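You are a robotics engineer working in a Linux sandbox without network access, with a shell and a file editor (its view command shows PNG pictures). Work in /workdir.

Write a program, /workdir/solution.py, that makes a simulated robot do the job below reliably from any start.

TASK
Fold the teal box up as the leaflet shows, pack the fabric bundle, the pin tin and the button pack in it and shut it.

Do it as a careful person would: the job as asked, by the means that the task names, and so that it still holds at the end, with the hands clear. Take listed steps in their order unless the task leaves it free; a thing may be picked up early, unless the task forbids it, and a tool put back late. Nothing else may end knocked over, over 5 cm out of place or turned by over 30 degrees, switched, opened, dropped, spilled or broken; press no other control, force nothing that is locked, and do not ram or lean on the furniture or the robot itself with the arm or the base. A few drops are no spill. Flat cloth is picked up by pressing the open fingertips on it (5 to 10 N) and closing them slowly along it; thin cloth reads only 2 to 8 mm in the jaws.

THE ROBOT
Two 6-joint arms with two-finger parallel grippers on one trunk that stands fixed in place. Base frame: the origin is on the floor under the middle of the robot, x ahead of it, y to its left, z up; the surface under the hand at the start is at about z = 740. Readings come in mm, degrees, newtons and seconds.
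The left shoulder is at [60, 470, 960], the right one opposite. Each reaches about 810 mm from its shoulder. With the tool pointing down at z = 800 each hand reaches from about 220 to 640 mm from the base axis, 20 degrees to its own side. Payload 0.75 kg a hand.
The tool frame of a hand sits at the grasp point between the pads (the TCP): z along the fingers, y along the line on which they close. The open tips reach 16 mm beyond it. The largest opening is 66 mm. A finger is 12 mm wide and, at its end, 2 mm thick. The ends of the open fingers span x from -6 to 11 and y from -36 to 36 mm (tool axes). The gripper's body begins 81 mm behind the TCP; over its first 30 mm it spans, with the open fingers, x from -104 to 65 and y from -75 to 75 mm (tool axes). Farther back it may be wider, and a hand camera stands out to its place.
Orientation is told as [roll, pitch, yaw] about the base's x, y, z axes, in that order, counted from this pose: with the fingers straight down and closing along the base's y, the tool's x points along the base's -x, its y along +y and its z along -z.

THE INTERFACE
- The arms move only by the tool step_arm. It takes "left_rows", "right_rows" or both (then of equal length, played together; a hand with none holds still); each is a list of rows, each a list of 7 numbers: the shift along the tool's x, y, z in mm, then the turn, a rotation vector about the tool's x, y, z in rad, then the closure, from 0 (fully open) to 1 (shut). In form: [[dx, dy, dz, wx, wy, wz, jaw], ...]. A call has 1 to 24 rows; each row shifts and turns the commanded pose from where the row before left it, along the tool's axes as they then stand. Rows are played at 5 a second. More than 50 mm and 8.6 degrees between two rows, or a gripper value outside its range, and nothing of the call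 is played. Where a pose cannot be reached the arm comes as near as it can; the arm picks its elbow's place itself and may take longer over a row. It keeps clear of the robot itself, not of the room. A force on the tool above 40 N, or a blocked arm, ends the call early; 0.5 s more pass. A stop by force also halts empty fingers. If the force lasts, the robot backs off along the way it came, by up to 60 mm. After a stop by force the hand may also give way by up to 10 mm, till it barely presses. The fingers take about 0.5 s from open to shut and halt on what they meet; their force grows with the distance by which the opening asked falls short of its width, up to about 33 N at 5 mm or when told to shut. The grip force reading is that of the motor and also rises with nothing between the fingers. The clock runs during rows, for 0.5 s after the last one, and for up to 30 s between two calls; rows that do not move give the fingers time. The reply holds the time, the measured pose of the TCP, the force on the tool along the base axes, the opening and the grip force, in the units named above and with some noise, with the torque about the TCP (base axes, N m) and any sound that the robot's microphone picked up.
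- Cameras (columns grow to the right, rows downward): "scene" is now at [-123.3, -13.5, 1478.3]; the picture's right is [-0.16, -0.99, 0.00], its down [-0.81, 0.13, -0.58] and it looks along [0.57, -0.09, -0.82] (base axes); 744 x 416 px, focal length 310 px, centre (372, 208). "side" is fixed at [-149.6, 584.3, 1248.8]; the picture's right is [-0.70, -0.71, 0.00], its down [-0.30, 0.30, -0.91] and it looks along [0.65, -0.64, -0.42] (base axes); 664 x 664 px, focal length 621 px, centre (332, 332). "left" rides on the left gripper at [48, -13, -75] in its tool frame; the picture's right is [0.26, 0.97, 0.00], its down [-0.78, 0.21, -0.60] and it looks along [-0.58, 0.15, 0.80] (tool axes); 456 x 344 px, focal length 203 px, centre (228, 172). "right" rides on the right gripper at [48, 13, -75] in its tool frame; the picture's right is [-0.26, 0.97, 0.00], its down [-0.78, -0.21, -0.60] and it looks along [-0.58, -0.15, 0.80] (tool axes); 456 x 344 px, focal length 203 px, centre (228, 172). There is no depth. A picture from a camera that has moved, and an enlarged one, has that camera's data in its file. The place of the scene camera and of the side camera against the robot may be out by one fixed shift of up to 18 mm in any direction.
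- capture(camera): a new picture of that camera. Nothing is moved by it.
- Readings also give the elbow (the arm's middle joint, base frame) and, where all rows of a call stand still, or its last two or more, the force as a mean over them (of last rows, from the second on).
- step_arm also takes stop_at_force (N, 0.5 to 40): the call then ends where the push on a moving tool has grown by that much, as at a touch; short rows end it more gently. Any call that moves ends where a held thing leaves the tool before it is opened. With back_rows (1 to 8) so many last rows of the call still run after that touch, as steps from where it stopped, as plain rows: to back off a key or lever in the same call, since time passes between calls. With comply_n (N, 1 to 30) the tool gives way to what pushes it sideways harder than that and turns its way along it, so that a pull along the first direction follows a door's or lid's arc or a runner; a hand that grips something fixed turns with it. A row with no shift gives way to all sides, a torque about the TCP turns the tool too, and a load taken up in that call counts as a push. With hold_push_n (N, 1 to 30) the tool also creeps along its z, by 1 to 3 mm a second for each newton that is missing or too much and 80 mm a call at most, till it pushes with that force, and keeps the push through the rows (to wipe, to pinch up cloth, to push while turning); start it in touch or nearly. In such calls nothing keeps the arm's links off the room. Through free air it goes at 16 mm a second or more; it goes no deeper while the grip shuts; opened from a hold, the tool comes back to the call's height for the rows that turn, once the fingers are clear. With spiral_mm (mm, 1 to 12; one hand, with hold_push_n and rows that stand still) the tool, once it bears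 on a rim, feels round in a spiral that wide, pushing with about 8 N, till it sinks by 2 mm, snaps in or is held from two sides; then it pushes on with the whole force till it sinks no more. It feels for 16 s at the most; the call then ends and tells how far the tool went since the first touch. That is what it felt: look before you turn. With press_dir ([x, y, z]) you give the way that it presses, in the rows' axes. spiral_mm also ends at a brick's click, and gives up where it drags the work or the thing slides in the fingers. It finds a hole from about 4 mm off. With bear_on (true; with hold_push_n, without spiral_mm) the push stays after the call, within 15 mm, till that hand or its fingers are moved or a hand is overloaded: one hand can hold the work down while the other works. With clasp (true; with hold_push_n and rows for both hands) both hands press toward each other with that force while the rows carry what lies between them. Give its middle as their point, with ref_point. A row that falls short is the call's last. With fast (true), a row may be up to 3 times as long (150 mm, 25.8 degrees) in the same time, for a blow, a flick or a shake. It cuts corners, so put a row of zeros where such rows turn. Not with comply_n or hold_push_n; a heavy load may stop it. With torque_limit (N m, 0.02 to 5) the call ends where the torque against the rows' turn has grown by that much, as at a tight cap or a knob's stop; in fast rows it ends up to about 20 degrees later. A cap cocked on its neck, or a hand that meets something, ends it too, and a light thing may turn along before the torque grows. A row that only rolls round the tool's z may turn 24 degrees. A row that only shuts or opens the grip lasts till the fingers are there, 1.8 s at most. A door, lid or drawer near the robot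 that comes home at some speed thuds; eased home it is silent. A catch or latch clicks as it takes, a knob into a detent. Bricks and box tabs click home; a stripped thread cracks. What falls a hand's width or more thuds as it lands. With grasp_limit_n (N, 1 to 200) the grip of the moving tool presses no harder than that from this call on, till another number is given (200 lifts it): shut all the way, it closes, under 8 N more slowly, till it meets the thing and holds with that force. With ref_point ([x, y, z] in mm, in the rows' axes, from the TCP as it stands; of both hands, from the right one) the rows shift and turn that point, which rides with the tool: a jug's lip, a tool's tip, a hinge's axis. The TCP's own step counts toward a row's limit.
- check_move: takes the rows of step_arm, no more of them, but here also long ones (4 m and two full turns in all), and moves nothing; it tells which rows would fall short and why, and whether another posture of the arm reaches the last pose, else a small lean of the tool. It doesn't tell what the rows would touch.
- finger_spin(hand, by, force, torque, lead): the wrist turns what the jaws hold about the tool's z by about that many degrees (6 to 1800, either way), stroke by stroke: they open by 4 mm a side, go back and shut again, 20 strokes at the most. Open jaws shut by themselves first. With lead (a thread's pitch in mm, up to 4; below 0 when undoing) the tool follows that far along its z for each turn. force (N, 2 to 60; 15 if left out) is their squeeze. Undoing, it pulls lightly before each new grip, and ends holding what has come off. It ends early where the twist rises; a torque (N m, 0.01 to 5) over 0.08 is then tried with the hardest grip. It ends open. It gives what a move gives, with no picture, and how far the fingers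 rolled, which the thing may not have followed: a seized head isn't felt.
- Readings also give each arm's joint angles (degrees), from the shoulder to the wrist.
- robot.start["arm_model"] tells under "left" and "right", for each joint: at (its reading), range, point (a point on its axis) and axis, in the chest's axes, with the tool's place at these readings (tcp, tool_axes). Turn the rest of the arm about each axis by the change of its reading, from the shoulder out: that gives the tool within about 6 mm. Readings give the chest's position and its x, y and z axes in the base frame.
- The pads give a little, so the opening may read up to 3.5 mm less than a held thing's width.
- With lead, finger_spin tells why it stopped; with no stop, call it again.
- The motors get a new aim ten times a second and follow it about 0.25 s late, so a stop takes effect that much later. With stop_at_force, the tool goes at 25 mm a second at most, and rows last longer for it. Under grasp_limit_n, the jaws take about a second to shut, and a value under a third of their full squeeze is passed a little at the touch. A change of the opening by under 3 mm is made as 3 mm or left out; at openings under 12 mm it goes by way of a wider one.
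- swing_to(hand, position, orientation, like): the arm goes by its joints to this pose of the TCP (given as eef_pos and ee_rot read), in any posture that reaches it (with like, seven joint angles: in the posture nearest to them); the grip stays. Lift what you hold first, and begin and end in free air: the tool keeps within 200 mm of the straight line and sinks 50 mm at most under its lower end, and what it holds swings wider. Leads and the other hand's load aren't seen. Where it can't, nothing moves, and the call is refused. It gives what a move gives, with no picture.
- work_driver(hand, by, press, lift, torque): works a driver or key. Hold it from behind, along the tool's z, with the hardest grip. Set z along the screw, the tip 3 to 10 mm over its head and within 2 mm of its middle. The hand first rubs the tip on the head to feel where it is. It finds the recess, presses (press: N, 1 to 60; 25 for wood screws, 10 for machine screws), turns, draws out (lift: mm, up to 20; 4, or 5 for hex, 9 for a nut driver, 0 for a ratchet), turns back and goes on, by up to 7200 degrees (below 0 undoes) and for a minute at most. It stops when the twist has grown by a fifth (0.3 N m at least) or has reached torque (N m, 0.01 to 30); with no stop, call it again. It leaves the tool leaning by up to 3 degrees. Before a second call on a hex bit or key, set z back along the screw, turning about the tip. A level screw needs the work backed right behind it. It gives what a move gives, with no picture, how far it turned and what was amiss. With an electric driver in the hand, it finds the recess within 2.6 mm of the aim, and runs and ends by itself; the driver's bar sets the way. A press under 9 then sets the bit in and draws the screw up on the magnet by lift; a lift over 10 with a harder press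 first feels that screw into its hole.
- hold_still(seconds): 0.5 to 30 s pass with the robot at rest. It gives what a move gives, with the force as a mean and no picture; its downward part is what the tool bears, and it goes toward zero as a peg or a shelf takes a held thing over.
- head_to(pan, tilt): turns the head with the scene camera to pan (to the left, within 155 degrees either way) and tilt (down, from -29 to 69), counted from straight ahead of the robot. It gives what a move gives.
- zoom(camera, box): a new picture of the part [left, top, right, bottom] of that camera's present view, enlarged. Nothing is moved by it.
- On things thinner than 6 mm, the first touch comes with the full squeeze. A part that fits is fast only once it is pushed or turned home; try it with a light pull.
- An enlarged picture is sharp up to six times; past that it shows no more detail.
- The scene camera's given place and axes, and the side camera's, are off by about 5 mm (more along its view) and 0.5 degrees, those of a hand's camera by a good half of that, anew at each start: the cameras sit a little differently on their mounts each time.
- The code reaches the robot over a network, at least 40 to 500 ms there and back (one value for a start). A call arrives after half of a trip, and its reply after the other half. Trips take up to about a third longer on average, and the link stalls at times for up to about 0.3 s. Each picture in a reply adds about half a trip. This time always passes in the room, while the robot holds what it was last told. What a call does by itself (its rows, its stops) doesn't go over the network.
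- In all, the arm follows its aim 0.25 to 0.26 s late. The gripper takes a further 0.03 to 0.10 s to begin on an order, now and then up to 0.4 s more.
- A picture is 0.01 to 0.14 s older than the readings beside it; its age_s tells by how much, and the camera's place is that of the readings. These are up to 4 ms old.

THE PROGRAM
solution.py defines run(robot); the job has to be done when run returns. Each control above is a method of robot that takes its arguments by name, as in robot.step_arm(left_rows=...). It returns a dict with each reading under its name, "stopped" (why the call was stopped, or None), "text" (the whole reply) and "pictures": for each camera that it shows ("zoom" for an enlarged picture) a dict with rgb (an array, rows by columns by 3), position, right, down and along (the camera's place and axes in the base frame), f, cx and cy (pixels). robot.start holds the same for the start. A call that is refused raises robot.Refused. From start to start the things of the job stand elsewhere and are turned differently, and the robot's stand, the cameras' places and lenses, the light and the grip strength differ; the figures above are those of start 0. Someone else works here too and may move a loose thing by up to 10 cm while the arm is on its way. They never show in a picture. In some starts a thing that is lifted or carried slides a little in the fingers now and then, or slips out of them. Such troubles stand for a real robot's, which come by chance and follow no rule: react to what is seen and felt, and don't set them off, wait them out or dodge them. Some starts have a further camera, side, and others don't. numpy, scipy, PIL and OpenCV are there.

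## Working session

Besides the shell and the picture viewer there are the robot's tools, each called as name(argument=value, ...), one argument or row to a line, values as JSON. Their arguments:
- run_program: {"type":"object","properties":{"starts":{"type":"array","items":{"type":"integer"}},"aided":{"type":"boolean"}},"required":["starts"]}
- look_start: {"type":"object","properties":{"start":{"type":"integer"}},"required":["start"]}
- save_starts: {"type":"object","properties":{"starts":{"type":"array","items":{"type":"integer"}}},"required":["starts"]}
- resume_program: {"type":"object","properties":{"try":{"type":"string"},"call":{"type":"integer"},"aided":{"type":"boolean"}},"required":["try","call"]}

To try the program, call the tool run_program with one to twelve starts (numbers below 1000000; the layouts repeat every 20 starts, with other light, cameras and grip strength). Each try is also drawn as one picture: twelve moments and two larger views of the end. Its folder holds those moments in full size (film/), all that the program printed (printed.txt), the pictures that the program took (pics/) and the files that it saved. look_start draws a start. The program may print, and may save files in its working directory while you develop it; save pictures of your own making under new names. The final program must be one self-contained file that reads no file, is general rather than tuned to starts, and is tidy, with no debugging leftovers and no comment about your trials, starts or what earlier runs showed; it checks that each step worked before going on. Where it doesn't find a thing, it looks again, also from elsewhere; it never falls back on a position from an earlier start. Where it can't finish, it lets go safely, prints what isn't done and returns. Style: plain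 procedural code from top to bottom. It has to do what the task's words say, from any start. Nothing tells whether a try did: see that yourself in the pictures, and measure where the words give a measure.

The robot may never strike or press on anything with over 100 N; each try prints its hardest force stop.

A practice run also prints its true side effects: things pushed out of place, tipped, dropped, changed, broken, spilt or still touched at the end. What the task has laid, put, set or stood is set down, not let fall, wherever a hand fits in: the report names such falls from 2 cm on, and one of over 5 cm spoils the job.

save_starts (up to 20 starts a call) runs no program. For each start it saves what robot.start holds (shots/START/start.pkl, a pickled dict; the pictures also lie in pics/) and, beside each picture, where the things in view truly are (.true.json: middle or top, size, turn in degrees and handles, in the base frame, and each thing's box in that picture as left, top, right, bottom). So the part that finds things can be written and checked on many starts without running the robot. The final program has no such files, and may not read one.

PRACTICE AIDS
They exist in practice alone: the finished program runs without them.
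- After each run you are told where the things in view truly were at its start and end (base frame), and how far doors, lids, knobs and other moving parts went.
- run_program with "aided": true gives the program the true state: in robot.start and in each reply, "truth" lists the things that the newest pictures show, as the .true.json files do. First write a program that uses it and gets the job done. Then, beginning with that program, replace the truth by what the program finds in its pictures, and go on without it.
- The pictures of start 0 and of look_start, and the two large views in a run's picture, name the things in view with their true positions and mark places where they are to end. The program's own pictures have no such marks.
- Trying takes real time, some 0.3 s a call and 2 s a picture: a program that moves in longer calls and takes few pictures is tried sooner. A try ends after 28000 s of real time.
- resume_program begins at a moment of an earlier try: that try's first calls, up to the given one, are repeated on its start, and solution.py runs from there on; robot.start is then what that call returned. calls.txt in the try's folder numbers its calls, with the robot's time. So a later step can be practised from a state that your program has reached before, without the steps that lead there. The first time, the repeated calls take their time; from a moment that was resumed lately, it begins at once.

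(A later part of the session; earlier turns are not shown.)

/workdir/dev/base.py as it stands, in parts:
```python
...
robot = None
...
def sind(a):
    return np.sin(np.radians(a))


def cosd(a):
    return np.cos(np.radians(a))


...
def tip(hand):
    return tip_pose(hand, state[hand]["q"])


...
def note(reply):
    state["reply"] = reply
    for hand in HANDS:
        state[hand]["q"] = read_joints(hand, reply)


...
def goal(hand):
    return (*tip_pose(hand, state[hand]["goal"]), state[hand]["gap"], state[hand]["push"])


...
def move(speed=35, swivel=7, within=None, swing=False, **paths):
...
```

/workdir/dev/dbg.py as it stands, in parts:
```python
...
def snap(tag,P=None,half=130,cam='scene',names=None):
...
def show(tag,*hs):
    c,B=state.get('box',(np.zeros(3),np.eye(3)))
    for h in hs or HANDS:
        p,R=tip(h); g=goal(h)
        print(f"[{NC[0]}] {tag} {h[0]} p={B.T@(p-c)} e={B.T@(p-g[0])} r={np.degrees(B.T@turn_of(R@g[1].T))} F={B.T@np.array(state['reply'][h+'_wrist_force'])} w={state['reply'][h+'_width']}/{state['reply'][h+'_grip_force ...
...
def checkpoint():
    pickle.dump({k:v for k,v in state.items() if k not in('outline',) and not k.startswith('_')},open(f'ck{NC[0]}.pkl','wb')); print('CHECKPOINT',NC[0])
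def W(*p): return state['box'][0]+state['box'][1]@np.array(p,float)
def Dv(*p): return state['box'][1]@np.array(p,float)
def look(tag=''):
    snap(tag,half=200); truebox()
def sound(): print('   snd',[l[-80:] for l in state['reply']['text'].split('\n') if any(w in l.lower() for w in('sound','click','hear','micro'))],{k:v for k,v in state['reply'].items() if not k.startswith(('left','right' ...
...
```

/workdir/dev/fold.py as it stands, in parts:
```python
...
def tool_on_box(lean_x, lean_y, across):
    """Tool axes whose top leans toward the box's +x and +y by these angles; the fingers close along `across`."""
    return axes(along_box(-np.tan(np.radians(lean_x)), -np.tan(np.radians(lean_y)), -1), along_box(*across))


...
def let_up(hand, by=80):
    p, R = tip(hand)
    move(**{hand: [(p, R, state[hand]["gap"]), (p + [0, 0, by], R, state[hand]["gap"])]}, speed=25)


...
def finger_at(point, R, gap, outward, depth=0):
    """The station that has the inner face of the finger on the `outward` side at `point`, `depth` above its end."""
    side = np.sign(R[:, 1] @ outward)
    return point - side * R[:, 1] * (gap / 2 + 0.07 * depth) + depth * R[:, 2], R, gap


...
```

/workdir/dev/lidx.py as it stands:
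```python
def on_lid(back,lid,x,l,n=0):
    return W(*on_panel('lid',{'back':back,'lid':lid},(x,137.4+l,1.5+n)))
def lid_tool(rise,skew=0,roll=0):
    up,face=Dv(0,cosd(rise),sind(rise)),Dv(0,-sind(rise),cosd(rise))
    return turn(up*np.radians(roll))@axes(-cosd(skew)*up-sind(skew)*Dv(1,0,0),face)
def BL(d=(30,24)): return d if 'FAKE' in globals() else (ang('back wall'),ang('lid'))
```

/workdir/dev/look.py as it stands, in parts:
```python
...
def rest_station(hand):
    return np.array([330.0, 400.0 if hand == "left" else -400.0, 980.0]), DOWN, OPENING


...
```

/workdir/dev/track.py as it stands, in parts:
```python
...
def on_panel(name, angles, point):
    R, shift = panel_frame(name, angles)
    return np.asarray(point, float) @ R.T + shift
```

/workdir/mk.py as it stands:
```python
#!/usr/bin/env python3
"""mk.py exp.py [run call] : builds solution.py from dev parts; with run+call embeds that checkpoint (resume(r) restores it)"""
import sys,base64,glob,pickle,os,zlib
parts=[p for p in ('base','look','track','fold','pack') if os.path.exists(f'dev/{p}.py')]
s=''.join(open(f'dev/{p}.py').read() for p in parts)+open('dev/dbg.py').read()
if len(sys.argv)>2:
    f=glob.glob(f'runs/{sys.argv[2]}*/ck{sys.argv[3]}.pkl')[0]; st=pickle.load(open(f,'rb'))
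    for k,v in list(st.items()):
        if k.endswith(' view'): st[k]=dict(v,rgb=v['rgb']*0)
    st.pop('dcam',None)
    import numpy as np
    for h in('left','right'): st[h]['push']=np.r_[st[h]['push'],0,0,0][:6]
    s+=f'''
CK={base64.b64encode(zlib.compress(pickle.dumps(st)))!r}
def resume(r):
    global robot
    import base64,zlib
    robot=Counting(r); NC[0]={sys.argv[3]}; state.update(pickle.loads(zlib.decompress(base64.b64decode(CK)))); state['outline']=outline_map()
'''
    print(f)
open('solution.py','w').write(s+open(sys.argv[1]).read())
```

View /tmp/m.png

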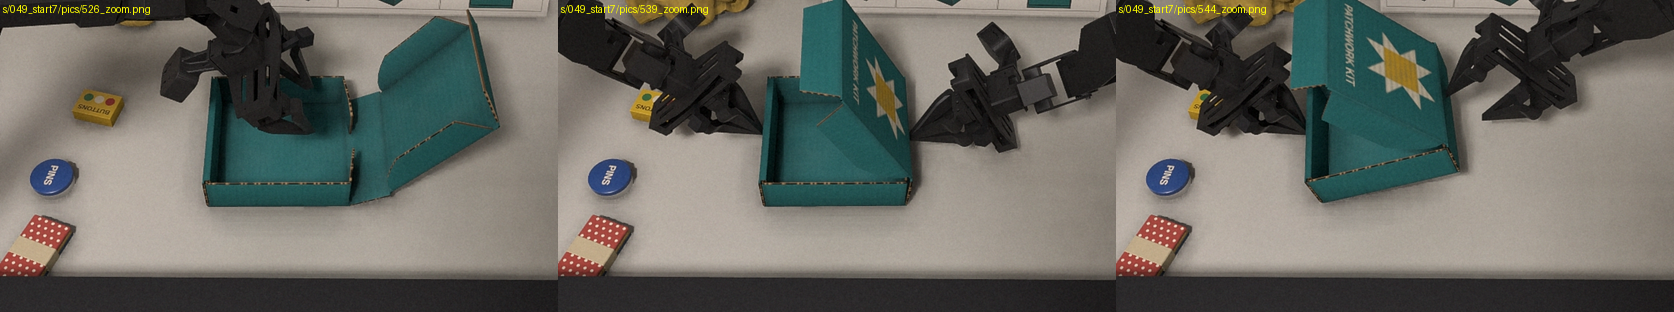

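```bash
cd /workdir
cat dev/lidx.py > dev/e34.py && cat >> dev/e34.py <<'EOF'
def run(r):
    resume(r)
    move(right=(goal('right')[0]+[0,0,30],*goal('right')[1:3])); move(right=rest_station('right'),swing=True,speed=45)
    let_up('left',80); look()
    Rl=tool_on_box(0,-45,(0,-1,0))
    move(left=(W(0,-115,95),Rl,0),swing=True); move(left=[(W(0,-100,44),Rl,0),(W(0,-90.5,44),Rl,0)],within=1,speed=15)
    b,lam=BL()
    def up(p,e,gap,F=0): return (*finger_at(p,tool_on_box(0,90-e,(0,-1,0)),gap,Dv(0,0,1)),Dv(0,-F,0))
    def rt(p,e,gap=0,F=0): return (*finger_at(p,tool_on_box(0,90-e,(0,-1,0)),gap,Dv(0,0,-1)),Dv(0,-F,0))
    def cr(phi,F=1.5,z=36,gap=64):
        e=np.degrees(np.arccos((1.5-1.5*sind(phi)+(52.4-z)*cosd(phi))/gap))-phi
        return rt(W(0,89,z),e,gap,F)
    s1=up(on_lid(b,lam,0,75,-14),18,14)
    move(right=(s1[0]+Dv(0,130,60),*s1[1:3]),swing=True); move(right=[(s1[0]+Dv(0,70,0),*s1[1:3]),s1],within=3)
    move(right=[up(on_lid(45,27,0,66,-3),20,44,.3),up(on_lid(65,28,0,58,-2),22,64,.5)],speed=7); snap('',half=200)
    move(right=cr(60,.7),speed=6); show('90'); snap('',half=200)
    move(right=[cr(phi,1) for phi in(48,38,28)],speed=6,swivel=3)
    show('28'); look(); checkpoint()
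    def fl(phi,th,out=0,F=0,rho=25):
        a={'back':90,'lid':90-phi,'flap':th}
        return (W(*on_panel('flap',a,(0,300.8+rho,-out-1))),tool_on_box(0,-50,(0,-1,0)),0,Dv(0,F*cosd(20),-F*sind(20)))
    move(right=cr(28,0.3)); move(left=[(W(0,-120,70),Rl,0),(W(0,-125,130),Rl,0)]); look('free'); move(left=fl(28,68,12),within=1.5)
    move(right=[cr(28,.3),cr(28,1.5),cr(28,2),cr(28,2)],left=[fl(28,68),fl(28,75,F=1.5),fl(26,92,F=2),fl(24,108,F=2)],speed=4); show('in'); snap('',half=200)
    move(right=[cr(14,2)],left=[fl(12,104,F=2)],speed=4,swivel=2); show('down'); snap('',half=200); sound()
    checkpoint()
    move(right=[cr(10,.5)],left=[(W(0,-100,85),*fl(12,104)[1:3])],speed=8); snap('left off',half=200)
    Rp=tool_on_box(0,-25,(0,-1,0))
    move(left=[(W(0,-90,130),Rp,0),(W(0,-55,110),Rp,0)])
    move(left=[(W(0,-60,58),Rp,0,np.array([0,0,-1.]))],speed=5); show('press','left'); snap('',half=200); sound()
    move(left=[(W(0,-60,55),Rp,0,np.array([0,0,-10.]))],speed=5); show('press','left'); snap('',half=200); sound()
    p,R=tip('right'); move(right=(p+Dv(0,50,60),R,64)); let_up('left',90); look('free')
    note(robot.hold_still(seconds=20)); look('wait')
    checkpoint()
EOF
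python3 mk.py dev/e34.py 049_start7 458 && python3 dev/fake.py
```

```text
runs/049_start7/ck458.pkl
! run 883 n6 apart83 | l q4>40 reach462 plat155 dq16 body114 q=[-42  29  91 -25  46 -25]
calls 21
```

resume_program(
  try="049_start7",
  call=458,
  aided=true,
)

```text
start 7: the program ran to its end; ended at 914 s after 44 calls; force stops 0; side effects: none; picture: runs/050_start7/film.png
truly, at the start (base frame, mm): teal box middle [336.0, -103.0, 741.0], turned -126.0 degrees; fabric bundle middle [247.0, 299.0, 749.0], turned 159.0 degrees; teal box inside top [337.0, -104.0, 743.0], turned -126.0 degrees; pin tin middle [349.0, 299.0, 749.0], turned 171.0 degrees; button pack middle [464.0, 263.0, 749.0], turned 75.0 degrees; teal box front wall middle [245.0, -37.0, 741.0], turned to -0.0 degrees (shut 90.0, open 0.0); teal box left front ear middle [308.0, 50.0, 741.0], turned to -0.0 degrees (shut 90.0, open 0.0); teal box wall top middle [222.0, -20.0, 741.0], turned to -0.0 degrees (shut 90.0, open 0.0); teal box inner wall middle [199.0, -3.0, 741.0], turned to -0.0 degrees (shut 90.0, open 0.0); teal box left side middle [399.0, -17.0, 741.0], turned to -0.0 degrees (shut 90.0, open 0.0); teal box right front ear middle [182.0, -123.0, 741.0], turned to -0.0 degrees (shut 90.0, open 0.0); teal box right side middle [272.0, -190.0, 741.0], turned to -0.0 degrees (shut 90.0, open 0.0); teal box back wall middle [426.0, -169.0, 741.0], turned to -0.0 degrees (shut 90.0, open 0.0); teal box left back ear middle [489.0, -83.0, 741.0], turned to 0.0 degrees (shut 90.0, open 0.0); thread cone middle [595.0, 615.0, 771.0], turned -90.0 degrees; teal box right back ear middle [362.0, -255.0, 741.0], turned to 0.0 degrees (shut 90.0, open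 0.0)
truly, at the end (base frame, mm): teal box middle [397.0, 31.0, 742.0], turned -179.0 degrees; fabric bundle middle [247.0, 299.0, 749.0], turned 159.0 degrees; teal box inside top [397.0, 29.0, 743.0], turned -179.0 degrees; pin tin middle [349.0, 299.0, 749.0], turned 171.0 degrees; button pack middle [464.0, 263.0, 749.0], turned 75.0 degrees; teal box back wall middle [398.0, -56.0, 767.0], turned to 90.2 degrees (shut 90.0, open 0.0); teal box wall top middle [396.0, 114.0, 793.0], turned to 80.3 degrees (shut 90.0, open 0.0); teal box right back ear middle [345.0, -53.0, 767.0], turned to 89.8 degrees (shut 90.0, open 0.0); teal box lid middle [397.0, 26.0, 789.0], turned to 92.1 degrees (shut 90.0, open 0.0); teal box inner wall middle [396.0, 111.0, 768.0], turned to 98.8 degrees (shut 90.0, open 0.0); teal box front wall middle [396.0, 118.0, 767.0], turned to 89.5 degrees (shut 90.0, open 0.0); teal box lid flap middle [396.0, 107.0, 765.0], turned to 88.2 degrees (shut 90.0, open 0.0); teal box left lid wing middle [475.0, 30.0, 769.0], turned to 88.0 degrees (shut 90.0, open 0.0); teal box right lid wing middle [320.0, 28.0, 769.0], turned to 89.6 degrees (shut 90.0, open 0.0); teal box left side middle [479.0, 32.0, 767.0], turned to 89.5 degrees (shut 90.0, open 0.0); teal box right side middle [315.0, 30.0, 767.0], turned to 89.5 degrees (shut 90.0, open 0.0)
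truly, parts that move: teal box front wall turns from 90 (shut) to 0 (open) degrees: -0 at the start, -0 to 89.6 on the way, 89.5 at the end; teal box left front ear turns from 90 (shut) to 0 (open) degrees: -0 at the start, -0 to -0 on the way, -0 at the end; teal box wall top turns from 90 (shut) to 0 (open) degrees: -0 at the start, -0 to 80.3 on the way, 80.3 at the end; teal box inner wall turns from 90 (shut) to 0 (open) degrees: -0 at the start, -0 to 98.8 on the way, 98.8 at the end; teal box left side turns from 90 (shut) to 0 (open) degrees: -0 at the start, -0 to 89.5 on the way, 89.5 at the end; teal box right front ear turns from 90 (shut) to 0 (open) degrees: -0 at the start, -0 to -0 on the way, -0 at the end; teal box right side turns from 90 (shut) to 0 (open) degrees: -0 at the start, -0 to 89.5 on the way, 89.5 at the end; teal box back wall turns from 90 (shut) to 0 (open) degrees: -0 at the start, -0 to 90.5 on the way, 90.2 at the end
[463] : box [400.0, 20.0, 741.0] y-179.0 t0 RBE=82 LBE=82 RS=89 LS=89 BW=26 WT=80 IW=99 FW=90 L=26 RLW=90 LLW=86
[474] : box [399.0, 21.0, 741.0] y-179.0 t0 WT=80 FW=90 IW=99 L=36 BW=60 LBE=87 RBE=87 LLW=86 RLW=90 LS=89 RS=89
[475] 90 l p=[  0.8 -91.2  44.2] e=[ 0.8 -0.7  0.2] r=[ 0.2 -0.6  0.5] F=[-9.1  4.1 -1.2] w=0.0/25.3
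[475] 90 r p=[ 1.8 77.3 62.6] e=[ 1.8  0.5 -2.9] r=[ 0.3 -0.2  0.4] F=[9.2 8.5 5.8] w=64.5/0.6
[476] : box [399.0, 22.0, 741.0] y-179.0 t0 WT=80 FW=90 IW=99 BW=82 LBE=89 RBE=89 L=44 LLW=86 RLW=90 LS=89 RS=89
[477] 28 l p=[  0.8 -91.2  44.1] e=[ 0.8 -0.7  0.1] r=[ 0.2 -0.6  0.5] F=[-8.4  4.3 -1.8] w=0.0/26.0
[477] 28 r p=[ 0.8 63.4 55.4] e=[ 0.8 -1.8 -1.9] r=[-0.1 -0.5 -0.3] F=[ 2.   4.4 -4.2] w=64.2/0.0
[478] : box [399.0, 22.0, 741.0] y-179.0 t0 WT=80 FW=90 IW=99 BW=90 LF=67 LBE=90 L=63 RBE=90 LLW=87 RLW=90 LS=89
CHECKPOINT 478
[481] free: box [400.0, 22.0, 741.0] y-179.0 t0 BW=90 LBE=90 LF=67 L=64 RBE=90 WT=80 LLW=87 RLW=90 LS=89 RS=89 FW=90
[487] in l p=[  4.6 -64.1  96.7] e=[4.6 3.7 2.4] r=[ 0.5 -0.2 -0.5] F=[ 7.  -9.8  2.8] w=0.0/25.6
[487] in r p=[ 1.6 62.5 55.8] e=[ 1.6 -2.7 -1.5] r=[-0.1 -0.3 -0.6] F=[1.4 7.5 0.4] w=64.8/0.6
[488] : box [399.0, 23.0, 741.0] y-179.0 t0 LF=114 BW=90 WT=80 L=64 LBE=90 RBE=90 IW=99 FW=90 LLW=87 RLW=90 LS=89
[489] down l p=[  3.  -68.4  64.3] e=[3.  6.5 2.9] r=[ 0.7 -0.1 -0.3] F=[-1.1 -0.3  3.5] w=0.0/25.7
[489] down r p=[ 2.4 55.5 53.3] e=[ 2.4 -5.6  1.5] r=[-1.  -0.4 -0.8] F=[ 8.2 10.9  4.4] w=64.5/0.0
[490] : box [400.0, 26.0, 741.0] y-179.0 t0 LF=122 WT=80 BW=90 IW=99 FW=90 L=74 LBE=90 RBE=90 LLW=87 RLW=90 LS=89
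   snd [] {}
CHECKPOINT 490
[492] left off: box [400.0, 26.0, 741.0] y-179.0 t0 BW=90 LF=96 WT=80 L=78 LBE=90 RBE=90 FW=90 IW=99 LLW=87 RLW=90 LS=89
[494] press l p=[ -1.2 -58.7  60.8] e=[-1.2  1.3  2.8] r=[ 0.4  0.1 -0.1] F=[-1.8  2.6  4.1] w=0.0/25.9
[495] : box [400.0, 26.0, 741.0] y-179.0 t0 WT=80 BW=90 LF=92 IW=99 FW=90 LBE=90 L=88 RBE=90 LLW=88 RLW=90 LS=89
   snd [] {}
[496] press l p=[  1.8 -66.2  48.8] e=[ 1.8 -6.2 -6.2] r=[-1.6  0.4 -1.5] F=[-2.   3.3  9.1] w=0.0/25.9
[497] : box [398.0, 30.0, 741.0] y-179.0 t0 WT=80 BW=90 IW=99 LF=88 FW=90 LBE=90 RBE=90 L=92 LLW=88 RLW=90 LS=89
   snd [] {}
[500] free: box [397.0, 31.0, 742.0] y-179.0 t0 BW=90 WT=80 LBE=90 RBE=90 L=92 IW=99 FW=90 LF=88 LLW=88 RLW=90 LS=90
[502] wait: box [397.0, 31.0, 742.0] y-179.0 t0 BW=90 WT=80 LBE=90 RBE=90 L=92 IW=99 FW=90 LF=88 LLW=88 RLW=90 LS=90
CHECKPOINT 502
```

```bash
cd /workdir; for e in 11 12 13 14 15 16 19; do echo "#### e$e"; cat dev/e$e.py; done
```

```text
#### e11
def pin_side(side,y):
    hand = "right" if side > 0 else "left"
    p = on_box(side * 90, y, CARD+1.5)
    return p, facing(hand, p, tool_on_box(side * 8, side * (8 if side > 0 else 28), (1, 0, 0))), 6

def tilt(side,Y,lx,ly,start,Hs,top,depth):
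    hand,other=('right','left') if side>0 else ('left','right'); gap=50
    R=facing(hand,on_box(side*132,Y,0),tool_on_box(side*lx,ly,(1,0,0)))
    e=np.array([163+51*cosd(start),51*sind(start)]); L=np.linalg.norm(e); t0=np.degrees(np.arctan2(e[1],e[0]))
    def f(th,H=0,T=0,out=0,dz=0,D=0):
        o,u=Dv(side*cosd(th+t0),0,sind(th+t0)),Dv(-side*sind(th+t0),0,cosd(th+t0))
        return (*finger_at(W(-side*81.5,Y,dz+(0.4+5*sind(abs(ly)) if not depth else 0))+(L+out)*o,R,gap,Dv(side,0,0),depth),T*u-H*o-[0,0,D])
    pin=pin_side(-side,Y)
    move(**{other:lifted(pin,50),hand:f(0,out=10,dz=50)},swing=True)
    move(**{other:lifted(pin,8),hand:f(0,out=10,dz=8)},within=1)
    hold_down(other,pin,18); show('pin',other)
    D=0 if depth else 4
    move(**{hand:f(0,out=10,D=D)},speed=4); show('down',hand)
    move(**{hand:[f(0,H=Hs/2,D=D),f(0,H=Hs,D=D/2)]},speed=2); show('push',hand); snap('',half=200)
    move(**{hand:f(3,H=Hs,T=0.5)},speed=1.5); show('3',hand); snap('',half=200)
    move(**{hand:f(15,H=Hs,T=1.5)},speed=3); show('15',hand); snap('',half=200)
    move(**{hand:f(top,H=Hs,T=2)},speed=4); show('top'); snap('',half=200)
    move(**{hand:f(top-15,H=Hs/2,T=0)},speed=6); show('back',hand); snap('',half=200)
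    move(**{hand:[f(2,H=1,T=0),f(2,out=12),f(2,out=12,dz=60)]},speed=8); let_up(other); snap('end',half=200)

def run(r):
    resume(r)
    tilt(1,0,12,0,0,5,36,0)
    a=TRUE['teal box left side']['now']
    if a>5:
        truebox(); tilt(-1,-20,12,-25,a,3,40,min(12,51*sind(a)-3))
    checkpoint()
#### e12
def run(r):
    resume(r); snap('',half=200); truebox()
    side=-1; hand,other='left','right'; Y=-20; gap=30
    R=facing(hand,on_box(side*132,Y,0),tool_on_box(side*10,-28,(1,0,0)))
    def f(th,T=0):
        o,u=Dv(side*cosd(th),0,sind(th)),Dv(-side*sind(th),0,cosd(th))
        k=np.clip((th-70)/20,0,1); a=max(th,60)
        return (*finger_at(W(side*81.5,Y,1.5)+(51-16*k)*o-1.5*u,R,gap,Dv(side,0,0),14*(1-k)),T*Dv(-side*sind(a),0,cosd(a)))
    p=W(50,Y+15,4.5); pin=(p,facing(other,p,tool_on_box(15,22,(1,0,0))),6)
    move(**{other:lifted(pin,50),hand:lifted(f(15),50)},swing=True)
    move(**{other:lifted(pin,8),hand:f(22)},within=1)
    move(**{other:[pin,(*pin,Dv(side*1,0,-12))]},speed=8)
    last=33
    for th,hold in ((90,0),(90,0),(90,20),(120,0),(120,20),(150,0),(150,20),(170,20)):
        move(**{hand:[f(a,1) for a in np.linspace(last,th,5)]},speed=6); show(f'th{th}',hand); snap('',half=200)
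        if hold: note(robot.hold_still(seconds=hold)); show('held',hand); snap('',half=200)
        last=max(30,th-80)
        move(**{hand:[f(a) for a in np.linspace(th,last,4)[1:]]},speed=10); snap('rel',half=200)
        if hold: note(robot.hold_still(seconds=10)); snap('wait',half=200)
    move(**{hand:lifted(f(last),60)}); let_up(other); snap('end',half=200)
    checkpoint()
#### e13
def look(tag=''):
    snap(tag,half=200); truebox()
def apart(*hs):
    move(**{h:lifted((*tip(h),state[h]['gap']),60) for h in hs})
def run(r):
    resume(r); look()
    pin=pin_station('left',-35,-30,0,-30)
    S=lambda a: side_station('right',1,a,10,15)
    s0=S(9)[:3]; s0=(s0[0]+Dv(8,0,0)+[0,0,7],*s0[1:])
    move(left=lifted(pin,70),right=lifted(s0,70),swing=True)
    move(left=lifted(pin,8),right=lifted(s0,6),within=1)
    move(left=[pin,(*pin,Dv(1,0,-15))],right=(*s0,np.array([0,0,-1.])),speed=6); show('down','right')
    move(right=[(s0[0]-Dv(12,0,0),*s0[1:],Dv(-1.5,0,0)),S(25),S(45)],speed=3); show('45','right'); snap('',half=200)
    move(right=[S(a) for a in(70,90,115,140,150)],speed=6); show('150','right'); snap('',half=200)
    note(robot.hold_still(seconds=8))
    move(right=[S(110)[:3],lifted(S(85),70)],speed=15); let_up('left'); look('near')
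    checkpoint()
    for end in(-1,1):
        hand,other=('left','right') if end<0 else('right','left')
        pin=pin_station('right',0,55,0,20) if end<0 else pin_station('left',0,-30,0,-25)
        for side in(1,-1):
            E=lambda a: ear_station(hand,side,end,a)
            e0=E(-12)[:3]
            if side>0:
                move(**{other:lifted(pin,80),hand:lifted(e0,80)},swing=True)
                move(**{other:lifted(pin,8),hand:lifted(e0,55)},within=2)
                hold_down(other,pin,16)
            else: move(**{hand:lifted(e0,65)})
            move(**{hand:e0},within=1.5,speed=15)
            move(**{hand:[E(a) for a in(0,20,40)]},speed=4); show('40',hand); snap('',half=200)
            move(**{hand:[E(a) for a in(65,90,115,140)]},speed=6); show('140',hand); snap('',half=200)
            note(robot.hold_still(seconds=5))
            move(**{hand:[E(105)[:3],E(70)[:3],lifted(E(65),70)]},speed=15); snap('ear',half=200)
        let_up(other); look('ears')
    checkpoint()
#### e14
def look(tag=''):
    snap(tag,half=200); truebox()
def run(r):
    resume(r); look()
    for end in(1,-1):
        hand,other=('left','right') if end<0 else('right','left')
        pin=pin_station('right',0,55,0,20) if end<0 else pin_station('left',0,-30,0,-25)
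        move(**{other:lifted(pin,80),hand:lifted(ear_station(hand,1,end,0),80)},swing=True)
        move(**{other:lifted(pin,8)},within=2)
        hold_down(other,pin,16)
        for side in(1,-1):
            fold_ear(hand,side,end); snap('ear',half=200)
        if end>0: let_up(other); look('ears')
    look(); checkpoint()
    R=tool_on_box(0,-12,(0,1,0)); gap=50
    def f(th,H=0,T=0,out=0,dz=0,D=0):
        o,u=Dv(0,-cosd(th),sind(th)),Dv(0,sind(th),cosd(th))
        return (*finger_at(W(0,-86.6,0.4+dz)+(106.4+out)*o,R,gap,Dv(0,-1,0)),T*u-H*o-[0,0,D])
    move(left=f(0,out=10,dz=60),swing=True)
    move(left=f(0,out=10,dz=8),within=1)
    move(left=f(0,out=10,D=3),speed=4); show('down','left')
    move(left=[f(0,H=1.5,D=3),f(0,H=3,D=1.5)],speed=2); show('push','left'); snap('',half=200)
    move(left=f(6,H=3,T=0.5),speed=2); show('6','left'); snap('',half=200)
    move(left=f(20,H=3,T=1),speed=3); show('20','left'); snap('',half=200)
    move(left=f(40,H=2,T=1),speed=4); show('40','left'); snap('',half=200)
    move(left=[f(25,H=1),f(25,out=20)],speed=6); snap('rel',half=200)
    checkpoint()
#### e15
def look(tag=''):
    snap(tag,half=200); truebox()
def run(r):
    resume(r); look()
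    R=tool_on_box(0,-14,(0,1,0)); gap=50
    def f(th,H=0,T=0,out=0,dz=0,D=0,jaw=gap):
        o,u=Dv(0,-cosd(th),sind(th)),Dv(0,sind(th),cosd(th))
        return (*finger_at(W(0,-86.6,0.4+dz)+(106.4+out)*o,R,gap,Dv(0,-1,0))[:2],jaw,T*u-H*o-[0,0,D])
    move(left=f(0,out=10,dz=60),right=(*goal('right')[:3],Dv(0,-3,-22)),swing=False)
    move(left=f(0,out=10,dz=8),within=1)
    move(left=f(0,out=10,D=3),speed=4)
    move(left=[f(0,H=1.5,D=3),f(0,H=2,D=1.5)],speed=2); show('push','left')
    state['left']['gap']=0
    move(left=[f(0,H=4,D=1,jaw=0)]*3,grasp_limit_n=8); show('grip','left'); snap('',half=200)
    move(left=f(6,H=4,T=0.5,jaw=0),speed=2); show('6','left'); snap('',half=200)
    move(left=f(18,H=4,T=1,jaw=0),speed=3); show('18','left'); snap('',half=200)
    move(left=f(30,H=4,T=1,jaw=0),speed=3); show('30','left'); snap('',half=200)
    move(left=f(45,H=2,T=1,jaw=0),speed=4); show('45','left'); snap('',half=200)
    state['left']['gap']=66
    move(left=[f(30,jaw=66),f(20,out=15,jaw=66)],speed=6,grasp_limit_n=200); snap('rel',half=200)
    checkpoint()
#### e16
def look(tag=''):
    snap(tag,half=200); truebox()
def sound(): print('   ',[l[-80:] for l in state['reply']['text'].split('\n') if any(w in l.lower() for w in('sound','click','hear','micro'))],[k for k in state['reply'] if not k.startswith(('left','right','chest','head','t','pic','stop'))])
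def run(r):
    resume(r); look()
    def P(fw,wt,iw,rr=28): return W(*on_panel('inner',{'front':fw,'top':wt,'inner':iw},(0,-144.4-rr,0)))
    def f(p,lean,gap,finger=-1,F=(0,0)): return (*finger_at(p,tool_on_box(0,-lean,(0,-1,0)),gap,Dv(0,finger,0)),Dv(0,*F))
    move(left=lifted(goal("left"),70)); move(left=f(W(0,-204,90),24,50),swing=True); move(left=f(W(0,-204,8),24,50),within=1)
    move(left=f(W(0,-202,2),24,50,F=(0,-1)),speed=4)
    move(left=[f(W(0,-186,2),24,50),f(W(0,-174,10),24,50,F=(.5,.5)),f(P(10,25,10),24,50,F=(.5,.5))],speed=3)
    move(left=[f(P(30,20,10),24,50,F=(.5,.5)),f(P(60,20,10),24,50,F=(.7,0)),f(P(88,20,10),24,50,F=(.7,0))],speed=6); snap('up',half=200)
    move(left=[f(P(60,20,10)+[0,0,10],24,50),f(W(0,-150,150),24,66),f(W(0,-170,135),24,66,1),f(W(0,-150,85),24,66,1)],speed=20); let_up('right',70); look('free')
    Rr=tool_on_box(0,20,(-1,0,0))
    for side in(-1,1):
        Rr=tool_on_box(6*(side<0),20,(-1,0,0))
        move(right=(W(side*86,30,75),Rr,50),within=2)
        move(right=[(W(side*86,30,28),Rr,50),(W(side*82,30,28),Rr,24),(W(side*79,30,28),Rr,0),(W(side*79,30,28),Rr,0,np.array([0,0,-8.*(side>0)]))],speed=10,grasp_limit_n=15); show('pinch','right'); snap('',half=200)
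        if side<0: move(right=[(W(side*82,30,28),Rr,40),(W(side*82,30,75),Rr,40)])
    checkpoint()
    move(left=[f(P(70,12,5,36),24,66,1,F=(.5,0)),f(P(90,20,10,36),24,66,1,F=(1,0))],speed=5); show('90','left'); snap('',half=200)
    move(left=[f(P(90,40,15,36),22,66,1,F=(1,-.5)),f(P(90,60,20,36),18,66,1,F=(0,-1))],speed=4); show('over','left'); snap('',half=200)
    def g(wt,iw,lean,clear=3):
        p=P(90,wt,iw,38); y=(state['box'][1].T@(p-state['box'][0]))[1]
        return f(p,lean,(y+88+clear)/cosd(lean),1,F=(0,-1))
    move(left=[g(75,25,14,10),g(85,40,10)],speed=3); show('35','left'); snap('',half=200)
    move(left=[g(90,55,5),g(90,75,0,1)],speed=3); show('75','left'); snap('',half=200); sound()
    R=tool_on_box(0,0,(0,-1,0))
    if abs(tip('left')[0][2]-goal('left')[0][2])<8:
        move(left=[(W(0,-83.3,14),R,0)]*3,grasp_limit_n=12); show('squeeze','left'); sound(); snap('',half=200)
    move(left=[(tip('left')[0],R,40),(W(0,-83.3,100),R,40)],grasp_limit_n=200); snap('rel',half=200)
    checkpoint()
#### e19
def run(r):
    resume(r); look()
    def P(fw,wt,iw,rr=28): return W(*on_panel('inner',{'front':fw,'top':wt,'inner':iw},(0,-144.4-rr,0)))
    def f(p,lean,gap,finger=-1,F=(0,0)): return (*finger_at(p,tool_on_box(0,-lean,(0,-1,0)),gap,Dv(0,finger,0)),Dv(0,*F))
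    move(left=lifted(goal("left"),80))
    for side in (1,-1):
        S=lambda a: side_station('left',side,a,-45,-22)
        wide=finger_at(W(side*104,-45,35),S(90)[1],44,Dv(side,0,0))
        move(left=lifted(wide,50),swing=side>0,within=3)
        move(left=[wide,S(90),S(97),S(97)],speed=8); show('nudge','left'); snap('',half=200)
        move(left=[wide,lifted(wide,50)],speed=20)
    move(left=f(W(0,-204,90),24,50),swing=True); move(left=f(W(0,-204,8),24,50),within=1)
    move(left=f(W(0,-202,2),24,50,F=(0,-1)),speed=4)
    move(left=[f(W(0,-186,2),24,50),f(W(0,-174,10),24,50,F=(.5,.5)),f(P(10,25,10),24,50,F=(.5,.5))],speed=3)
    move(left=[f(P(30,20,10),24,50,F=(.5,.5)),f(P(60,20,10),24,50,F=(.7,0)),f(P(89,25,8),24,50,F=(.7,0))],speed=6); snap('up',half=200)
    note(robot.hold_still(seconds=4))
    move(left=[f(P(60,20,10)+[0,0,10],24,50),f(W(0,-170,130),24,66),f(W(0,-190,125),24,66,1),f(W(0,-180,55),24,66,1)],speed=20); let_up('right',80); look('free')
    Rr=tool_on_box(0,6,(-1,0,0))
    move(right=[(W(0,89,80),Rr,66),(W(0,89,58),Rr,66)],within=1)
    move(right=[(W(0,89,50),Rr,66),(W(0,89,42),Rr,53,Dv(0,0,-3)),(W(0,89,42),Rr,53,Dv(0,-.6,-12))],speed=3); show('ears','right'); look()
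    checkpoint()
    rr=18
    move(left=[f(P(45,13,5,rr),24,66,1,F=(.5,0)),f(P(62,15,5,rr),24,66,1,F=(.7,0)),f(P(80,18,6,rr),24,66,1,F=(1,0)),f(P(90,25,8,rr),24,66,1,F=(1.2,-.3))],speed=5); show('90','left'); snap('',half=200)
    move(left=[f(P(90,45,10,rr),22,66,1,F=(1,-1)),f(P(90,65,12,rr),20,66,1,F=(.5,-1.5))],speed=3); show('65','left'); snap('',half=200)
    move(left=[f(P(90,88,15,rr+2),16,66,1,F=(0,-2))],speed=3); show('88','left'); snap('',half=200)
    def g(wt,iw,lean,rr,clear=3):
        p=P(90,wt,iw,rr); y=(state['box'][1].T@(p-state['box'][0]))[1]
        return f(p,lean,(y+88+clear)/cosd(lean),1,F=(0,-1))
    move(left=[g(90,30,12,24,14),g(90,45,8,30,5)],speed=3); show('45','left'); snap('',half=200)
    move(left=[g(90,60,4,34),g(90,75,0,36,1)],speed=3); show('75','left'); snap('',half=200); sound()
    R=tool_on_box(0,0,(0,-1,0))
    if abs(tip('left')[0][2]-goal('left')[0][2])<8:
        move(left=[(W(0,-83.3,15),R,0)]*2+[(W(0,-83.3,12),R,0)]*2,grasp_limit_n=20); show('squeeze','left'); sound(); snap('',half=200)
    move(left=[(tip('left')[0],R,40),(W(0,-83.3,100),R,40)],grasp_limit_n=200); snap('rel',half=200)
    checkpoint()
```

```bash
cd /workdir && for e in 22 23 24 25 26 27; do echo "#### e$e"; cat dev/e$e.py; done; ls runs
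```

```text
#### e22
def run(r):
    resume(r); look()
    pin=pin_station('left',-30,-30,0,-30)
    R=tool_on_box(15,12,(-1,0,0))
    def S(a,F=1.,rad=40,d=None):
        p=W(*on_panel('near side',{'near side':a},(81.5+rad,10,0)))
        d=a if d is None else d
        return (*finger_at(p,R,20,Dv(1,0,0)),F*Dv(-sind(d),0,cosd(d)))
    move(left=lifted(pin,80),right=lifted(S(60),70),swing=True)
    move(left=lifted(pin,8),right=S(60,0),within=1)
    hold_down('left',pin,15)
    for F in (6,12,18,26):
        move(right=[S(a) for a in(80,100,120,138)],speed=6)
        move(right=[S(142,F,d=158)]*2,speed=3); note(robot.hold_still(seconds=3)); show(f'F{F}','right'); snap('',half=200)
        note(robot.hold_still(seconds=6)); snap('held',half=200)
        move(right=[S(138,0),S(110,0),S(85,0),S(65,0)],speed=8); snap('rel',half=200)
    move(right=lifted(S(65),70)); let_up('left'); look('end')
    checkpoint()
#### e23
def run(r):
    resume(r)
    move(right=[goal('right')]*4); look()
    def s(x,y,z,lx,ly,roll,gap,F=(0,0,0)):
        ac=(-cosd(roll),-sind(roll),0)
        return (*finger_at(W(x,y,z),tool_on_box(lx,ly,ac),gap,-Dv(*ac)),Dv(*F))
    A=lambda x,y,z,gap,F=(0,0,0): s(x,y,z,-28,-24,0,gap,F)
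    move(left=lifted(goal('left'),45)); move(left=A(-42,-185,125,66),swing=True); move(left=A(-42,-172,56,66),within=2)
    move(left=[A(-42,-140,58,66,(0,.5,0)),A(-42,-110,71,66,(0,.7,0)),A(-42,-80,71,66,(0,1.2,-.3))],speed=5); show('90','left'); snap('',half=200)
    move(left=[A(-40,-70,68,66,(0,1,-1)),A(-35,-68,66,52,(1,1,-1)),A(-35,-68,66,52,(1,1,-1))],speed=3); show('side','left'); snap('',half=200)
    move(left=[A(-35,-62,60,52,(1,.5,-2)),A(-35,-60,51,52,(1,0,-2.5))],speed=3); show('top','left'); snap('',half=200)
    move(left=[A(-35,-58,44,52,(1,0,-2))],speed=3); show('35','left'); snap('',half=200)
    checkpoint()
    F=(0,0,-2)
    move(left=[s(-38,-58,43,-24,-22,10,66,F),s(-44,-58,42,-18,-18,45,66,F),s(-44,-58,41,-8,-12,90,56,F)],speed=5); show('rolled','left'); snap('',half=200)
    move(left=[s(-44,-58,34,-6,-8,90,34,F),s(-44,-62,24,-6,-4,90,28,F),s(-44,-69,17,-6,0,90,20,F)],speed=3); show('75','left'); snap('',half=200); sound()
    R=tool_on_box(-6,0,(0,-1,0))
    if abs(tip('left')[0][2]-goal('left')[0][2])<8:
        move(left=[(W(-44,-83.3,15),R,0)]*2+[(W(-44,-83.3,12),R,0)]*3,grasp_limit_n=20); show('squeeze','left'); sound(); snap('',half=200)
    move(left=[(tip('left')[0],R,40),(W(-44,-83.3,100),R,40)],grasp_limit_n=200); snap('rel',half=200)
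    checkpoint()
#### e24
def run(r):
    resume(r); look()
    def s(x,y,z,lx,ly,roll,gap,F=(0,0,0)):
        ac=(-cosd(roll),-sind(roll),0)
        return (*finger_at(W(x,y,z),tool_on_box(lx,ly,ac),gap,-Dv(*ac)),Dv(*F))
    F=(0,0,-1.5)
    move(left=[s(-38,-60,56,-28,-24,0,66,F)]*2,speed=5); show('open','left'); snap('',half=200)
    move(left=[s(-38,-60,54,-24,-22,10,66,F),s(-44,-60,54,-18,-18,45,66,F),s(-44,-60,52,-8,-12,90,56,F)],speed=5); show('rolled','left'); snap('',half=200)
    move(left=[s(-44,-58,42,-6,-10,90,44,F),s(-44,-58,34,-6,-8,90,34,F),s(-44,-62,26,-6,-4,90,28,F)],speed=3); show('55','left'); snap('',half=200)
    move(left=[s(-44,-68,24,-6,0,90,21),s(-44,-74,26,-6,0,90,15,(0,0,1))],speed=2); show('80','left'); snap('',half=200); sound()
    R=tool_on_box(-6,0,(0,-1,0))
    move(left=[(W(-44,-83.3,26),R,0)]*4,grasp_limit_n=12); show('squeeze','left'); sound(); snap('',half=200)
    move(left=[(W(-44,-83.3,22),R,0,Dv(0,0,-12))]*3); show('down','left'); sound(); snap('',half=200)
    move(left=[(W(-44,-83.3,22),R,0,Dv(0,0,-22))]*3,grasp_limit_n=30); show('down2','left'); sound(); snap('',half=200)
    checkpoint()
    move(left=[(tip('left')[0],R,0),(tip('left')[0],R,40),(W(-44,-83.3,100),R,40)],grasp_limit_n=200); snap('rel',half=200)
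    checkpoint()
#### e25
def run(r):
    resume(r); look()
    def s(x,y,z,lx,ly,roll,gap,F=(0,0,0)):
        ac=(-cosd(roll),-sind(roll),0)
        return (*finger_at(W(x,y,z),tool_on_box(lx,ly,ac),gap,-Dv(*ac)),Dv(*F))
    F=(0,0,-1.5)
    move(left=[s(-38,-60,56,-28,-24,0,66,F),s(-38,-60,54,-24,-22,10,66,F),s(-44,-60,54,-18,-18,45,66,F),s(-44,-60,52,-8,-12,90,56,F)],speed=5); look('rolled')
    move(left=[s(-44,-57,42,-6,-10,90,44,F),s(-44,-56,34,-6,-6,90,36,F),s(-44,-56,20,-6,-2,90,34,F),s(-44,-56,6,-6,0,90,33,(0,0,-1))],speed=4); show('floor','left'); snap('',half=200)
    R=tool_on_box(-6,0,(0,-1,0))
    move(left=[s(-44,-64,6,-6,0,90,25),s(-44,-72,6,-6,0,90,17)],speed=2); show('80','left'); snap('',half=200); sound()
    move(left=[(W(-44,-83.3,6),R,0)]*4,grasp_limit_n=10); show('squeeze','left'); sound(); look('sq')
    checkpoint()
    p,Rr=tip('right')
    move(right=[(p,Rr,0),(p,Rr,30),(p,Rr,30),(p+[0,0,60],Rr,30)],grasp_limit_n=200,speed=20)
    top=(W(66,-82,55),tool_on_box(22,16,(1,0,0)),2)
    move(right=(W(85,10,100),top[1],2),swing=True); look('off'); top=(W(66,-82,55),*top[1:])
    move(right=[lifted(top,30),lifted(top,10)],within=1); show('above','right')
    move(right=[top,(*top,Dv(0,0,-8))],speed=3); show('8N','right'); sound(); snap('',half=200)
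    move(right=[(*top,Dv(0,0,-20))]*2,speed=3); show('20N','right'); sound(); snap('',half=200)
    checkpoint()
    let_up('right',60)
    move(left=[(tip('left')[0],R,0),(tip('left')[0],R,40),(W(-44,-83.3,100),R,40)],grasp_limit_n=200); snap('rel',half=200)
    checkpoint()
#### e26
def run(r):
    resume(r); look()
    move(right=rest_station('right'),swing=True,speed=45)
    grip=np.array([0,-83.3,14.]); Rl=state['box'][1].T@tool_on_box(0,0,(0,-1,0))
    def held(box,tilt,gap=0,F=(0,0,0)):
        T=rx(np.radians(tilt)); e=np.array([0,-88,0.])
        return (box[0]+box[1]@(e+T@(grip-e)),box[1]@T@Rl,gap,np.array(F,float))
    s=held(state['box'],0,40)
    move(left=lifted(s,65),within=1.5)
    move(left=[s,held(state['box'],0,22)],speed=12,within=1)
    move(left=[held(state['box'],0)]*3,grasp_limit_n=20); show('pinch','left'); look()
    new=blank_frame([400,15,np.radians(182)])
    move(left=held(new,0),speed=8,swivel=3,within=1.5); show('moved','left'); look('moved')
    move(left=held(new,18),speed=4,swivel=4,within=1.5); show('tilt','left'); snap('tilt',half=280); print([(k,v['centre']) for k,v in TRUE.items() if 'lid' in k or 'flap' in k])
    def L(b,l,lam=0,x=0,n=-1.5): return W(*on_panel('lid',{'back':b,'lid':lam},(x,137.4+l,1.5+n)))
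    def u(p,lean,gap=60,F=(0,0,0)): return (*finger_at(p,tool_on_box(0,lean,(0,-1,0)),gap,Dv(0,1,0)),Dv(*F))
    move(right=u(W(0,375,70),48),swing=True); move(right=[u(W(0,372,10),48),u(W(0,318,10),48)],speed=12)
    move(right=u(W(0,315,50),48),speed=8); show('under','right'); snap('under',half=280)
    move(left=held(new,0,F=(0,0,-10)),speed=4); look('down')
    move(right=[u(L(b,182,lam),lean) for b,lam,lean in((15,3,48),(35,6,48),(60,8,46),(80,9,45),(91,12,45))],speed=10); show('up','right'); snap('up',half=280)
    note(robot.hold_still(seconds=6))
    move(right=[u(L(b,182,lam),lean,66) for b,lam,lean in((70,6,45),(45,4,48),(25,2,58))],speed=10); snap('rel',half=280)
    move(right=u(L(25,250,2),58,66),speed=10); look('rest')
    checkpoint()
#### e27
def on_lid(back,lid,x,l,n=0):
    return W(*on_panel('lid',{'back':back,'lid':lid},(x,137.4+l,1.5+n)))
def lid_tool(rise,skew=0,roll=0):
    up,face=Dv(0,cosd(rise),sind(rise)),Dv(0,-sind(rise),cosd(rise))
    return turn(up*np.radians(roll))@axes(-cosd(skew)*up-sind(skew)*Dv(1,0,0),face)
def run(r):
    resume(r); look()
    p,R=tip('left')
    move(left=[(p,R,0),(p,R,36),(p,R,36),(p+[0,0,70],R,36)],grasp_limit_n=200,speed=20)
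    pin=pin_station('left',0,35,0,-28)
    move(left=lifted(pin,75),swing=True); look(); pin=pin_station('left',0,35,0,-28)
    move(left=lifted(pin,8),within=2); hold_down('left',pin,22)
    b0,l0=ang('back wall'),ang('lid')
    def s(b,lam,l=150,gap=0,T=0): return (on_lid(b,lam,0,l),lid_tool(b+lam,12),gap,T*Dv(0,cosd(b+lam),sind(b+lam)))
    move(right=s(b0,l0,225,50),within=3); move(right=[s(b0,l0,150,40),s(b0,l0,150,12)],speed=15,within=2)
    move(right=[s(b0,l0)]*3); show('pinch','right'); snap('',half=280)
    for b,T in((22,4),(35,4),(50,4),(70,3),(88,2)):
        move(right=s(b,0,T=T),speed=8); show(f'b{b}','right'); snap('',half=280)
    note(robot.hold_still(seconds=4))
    move(right=[s(70,0),s(55,0),s(55,0,gap=50),s(52,0,gap=50)],speed=12); move(right=s(50,0,225,50),speed=20); look('rest')
    checkpoint()
003_start2
004_start2
005_start13
005_start6
006_start13
007_start13
008_start13
009_start13
009_start2
010_start2
011_start2
012_start2
013_start2
014_start2
015_start0
015_start7
016_start0
017_start0
018_start2
019_start2
020_start2
020_start7
021_start7
022_start7
023_start7
024_start7
025_start7
026_start7
027_start7
028_start7
029_start7
030_start7
031_start7
032_start7
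033_start7
034_start7
035_start7
036_start7
037_start7
038_start7
039_start7
040_start7
041_start7
042_start7
043_start7
044_start7
045_start7
046_start7
047_start7
048_start7
049_start7
050_start7
```

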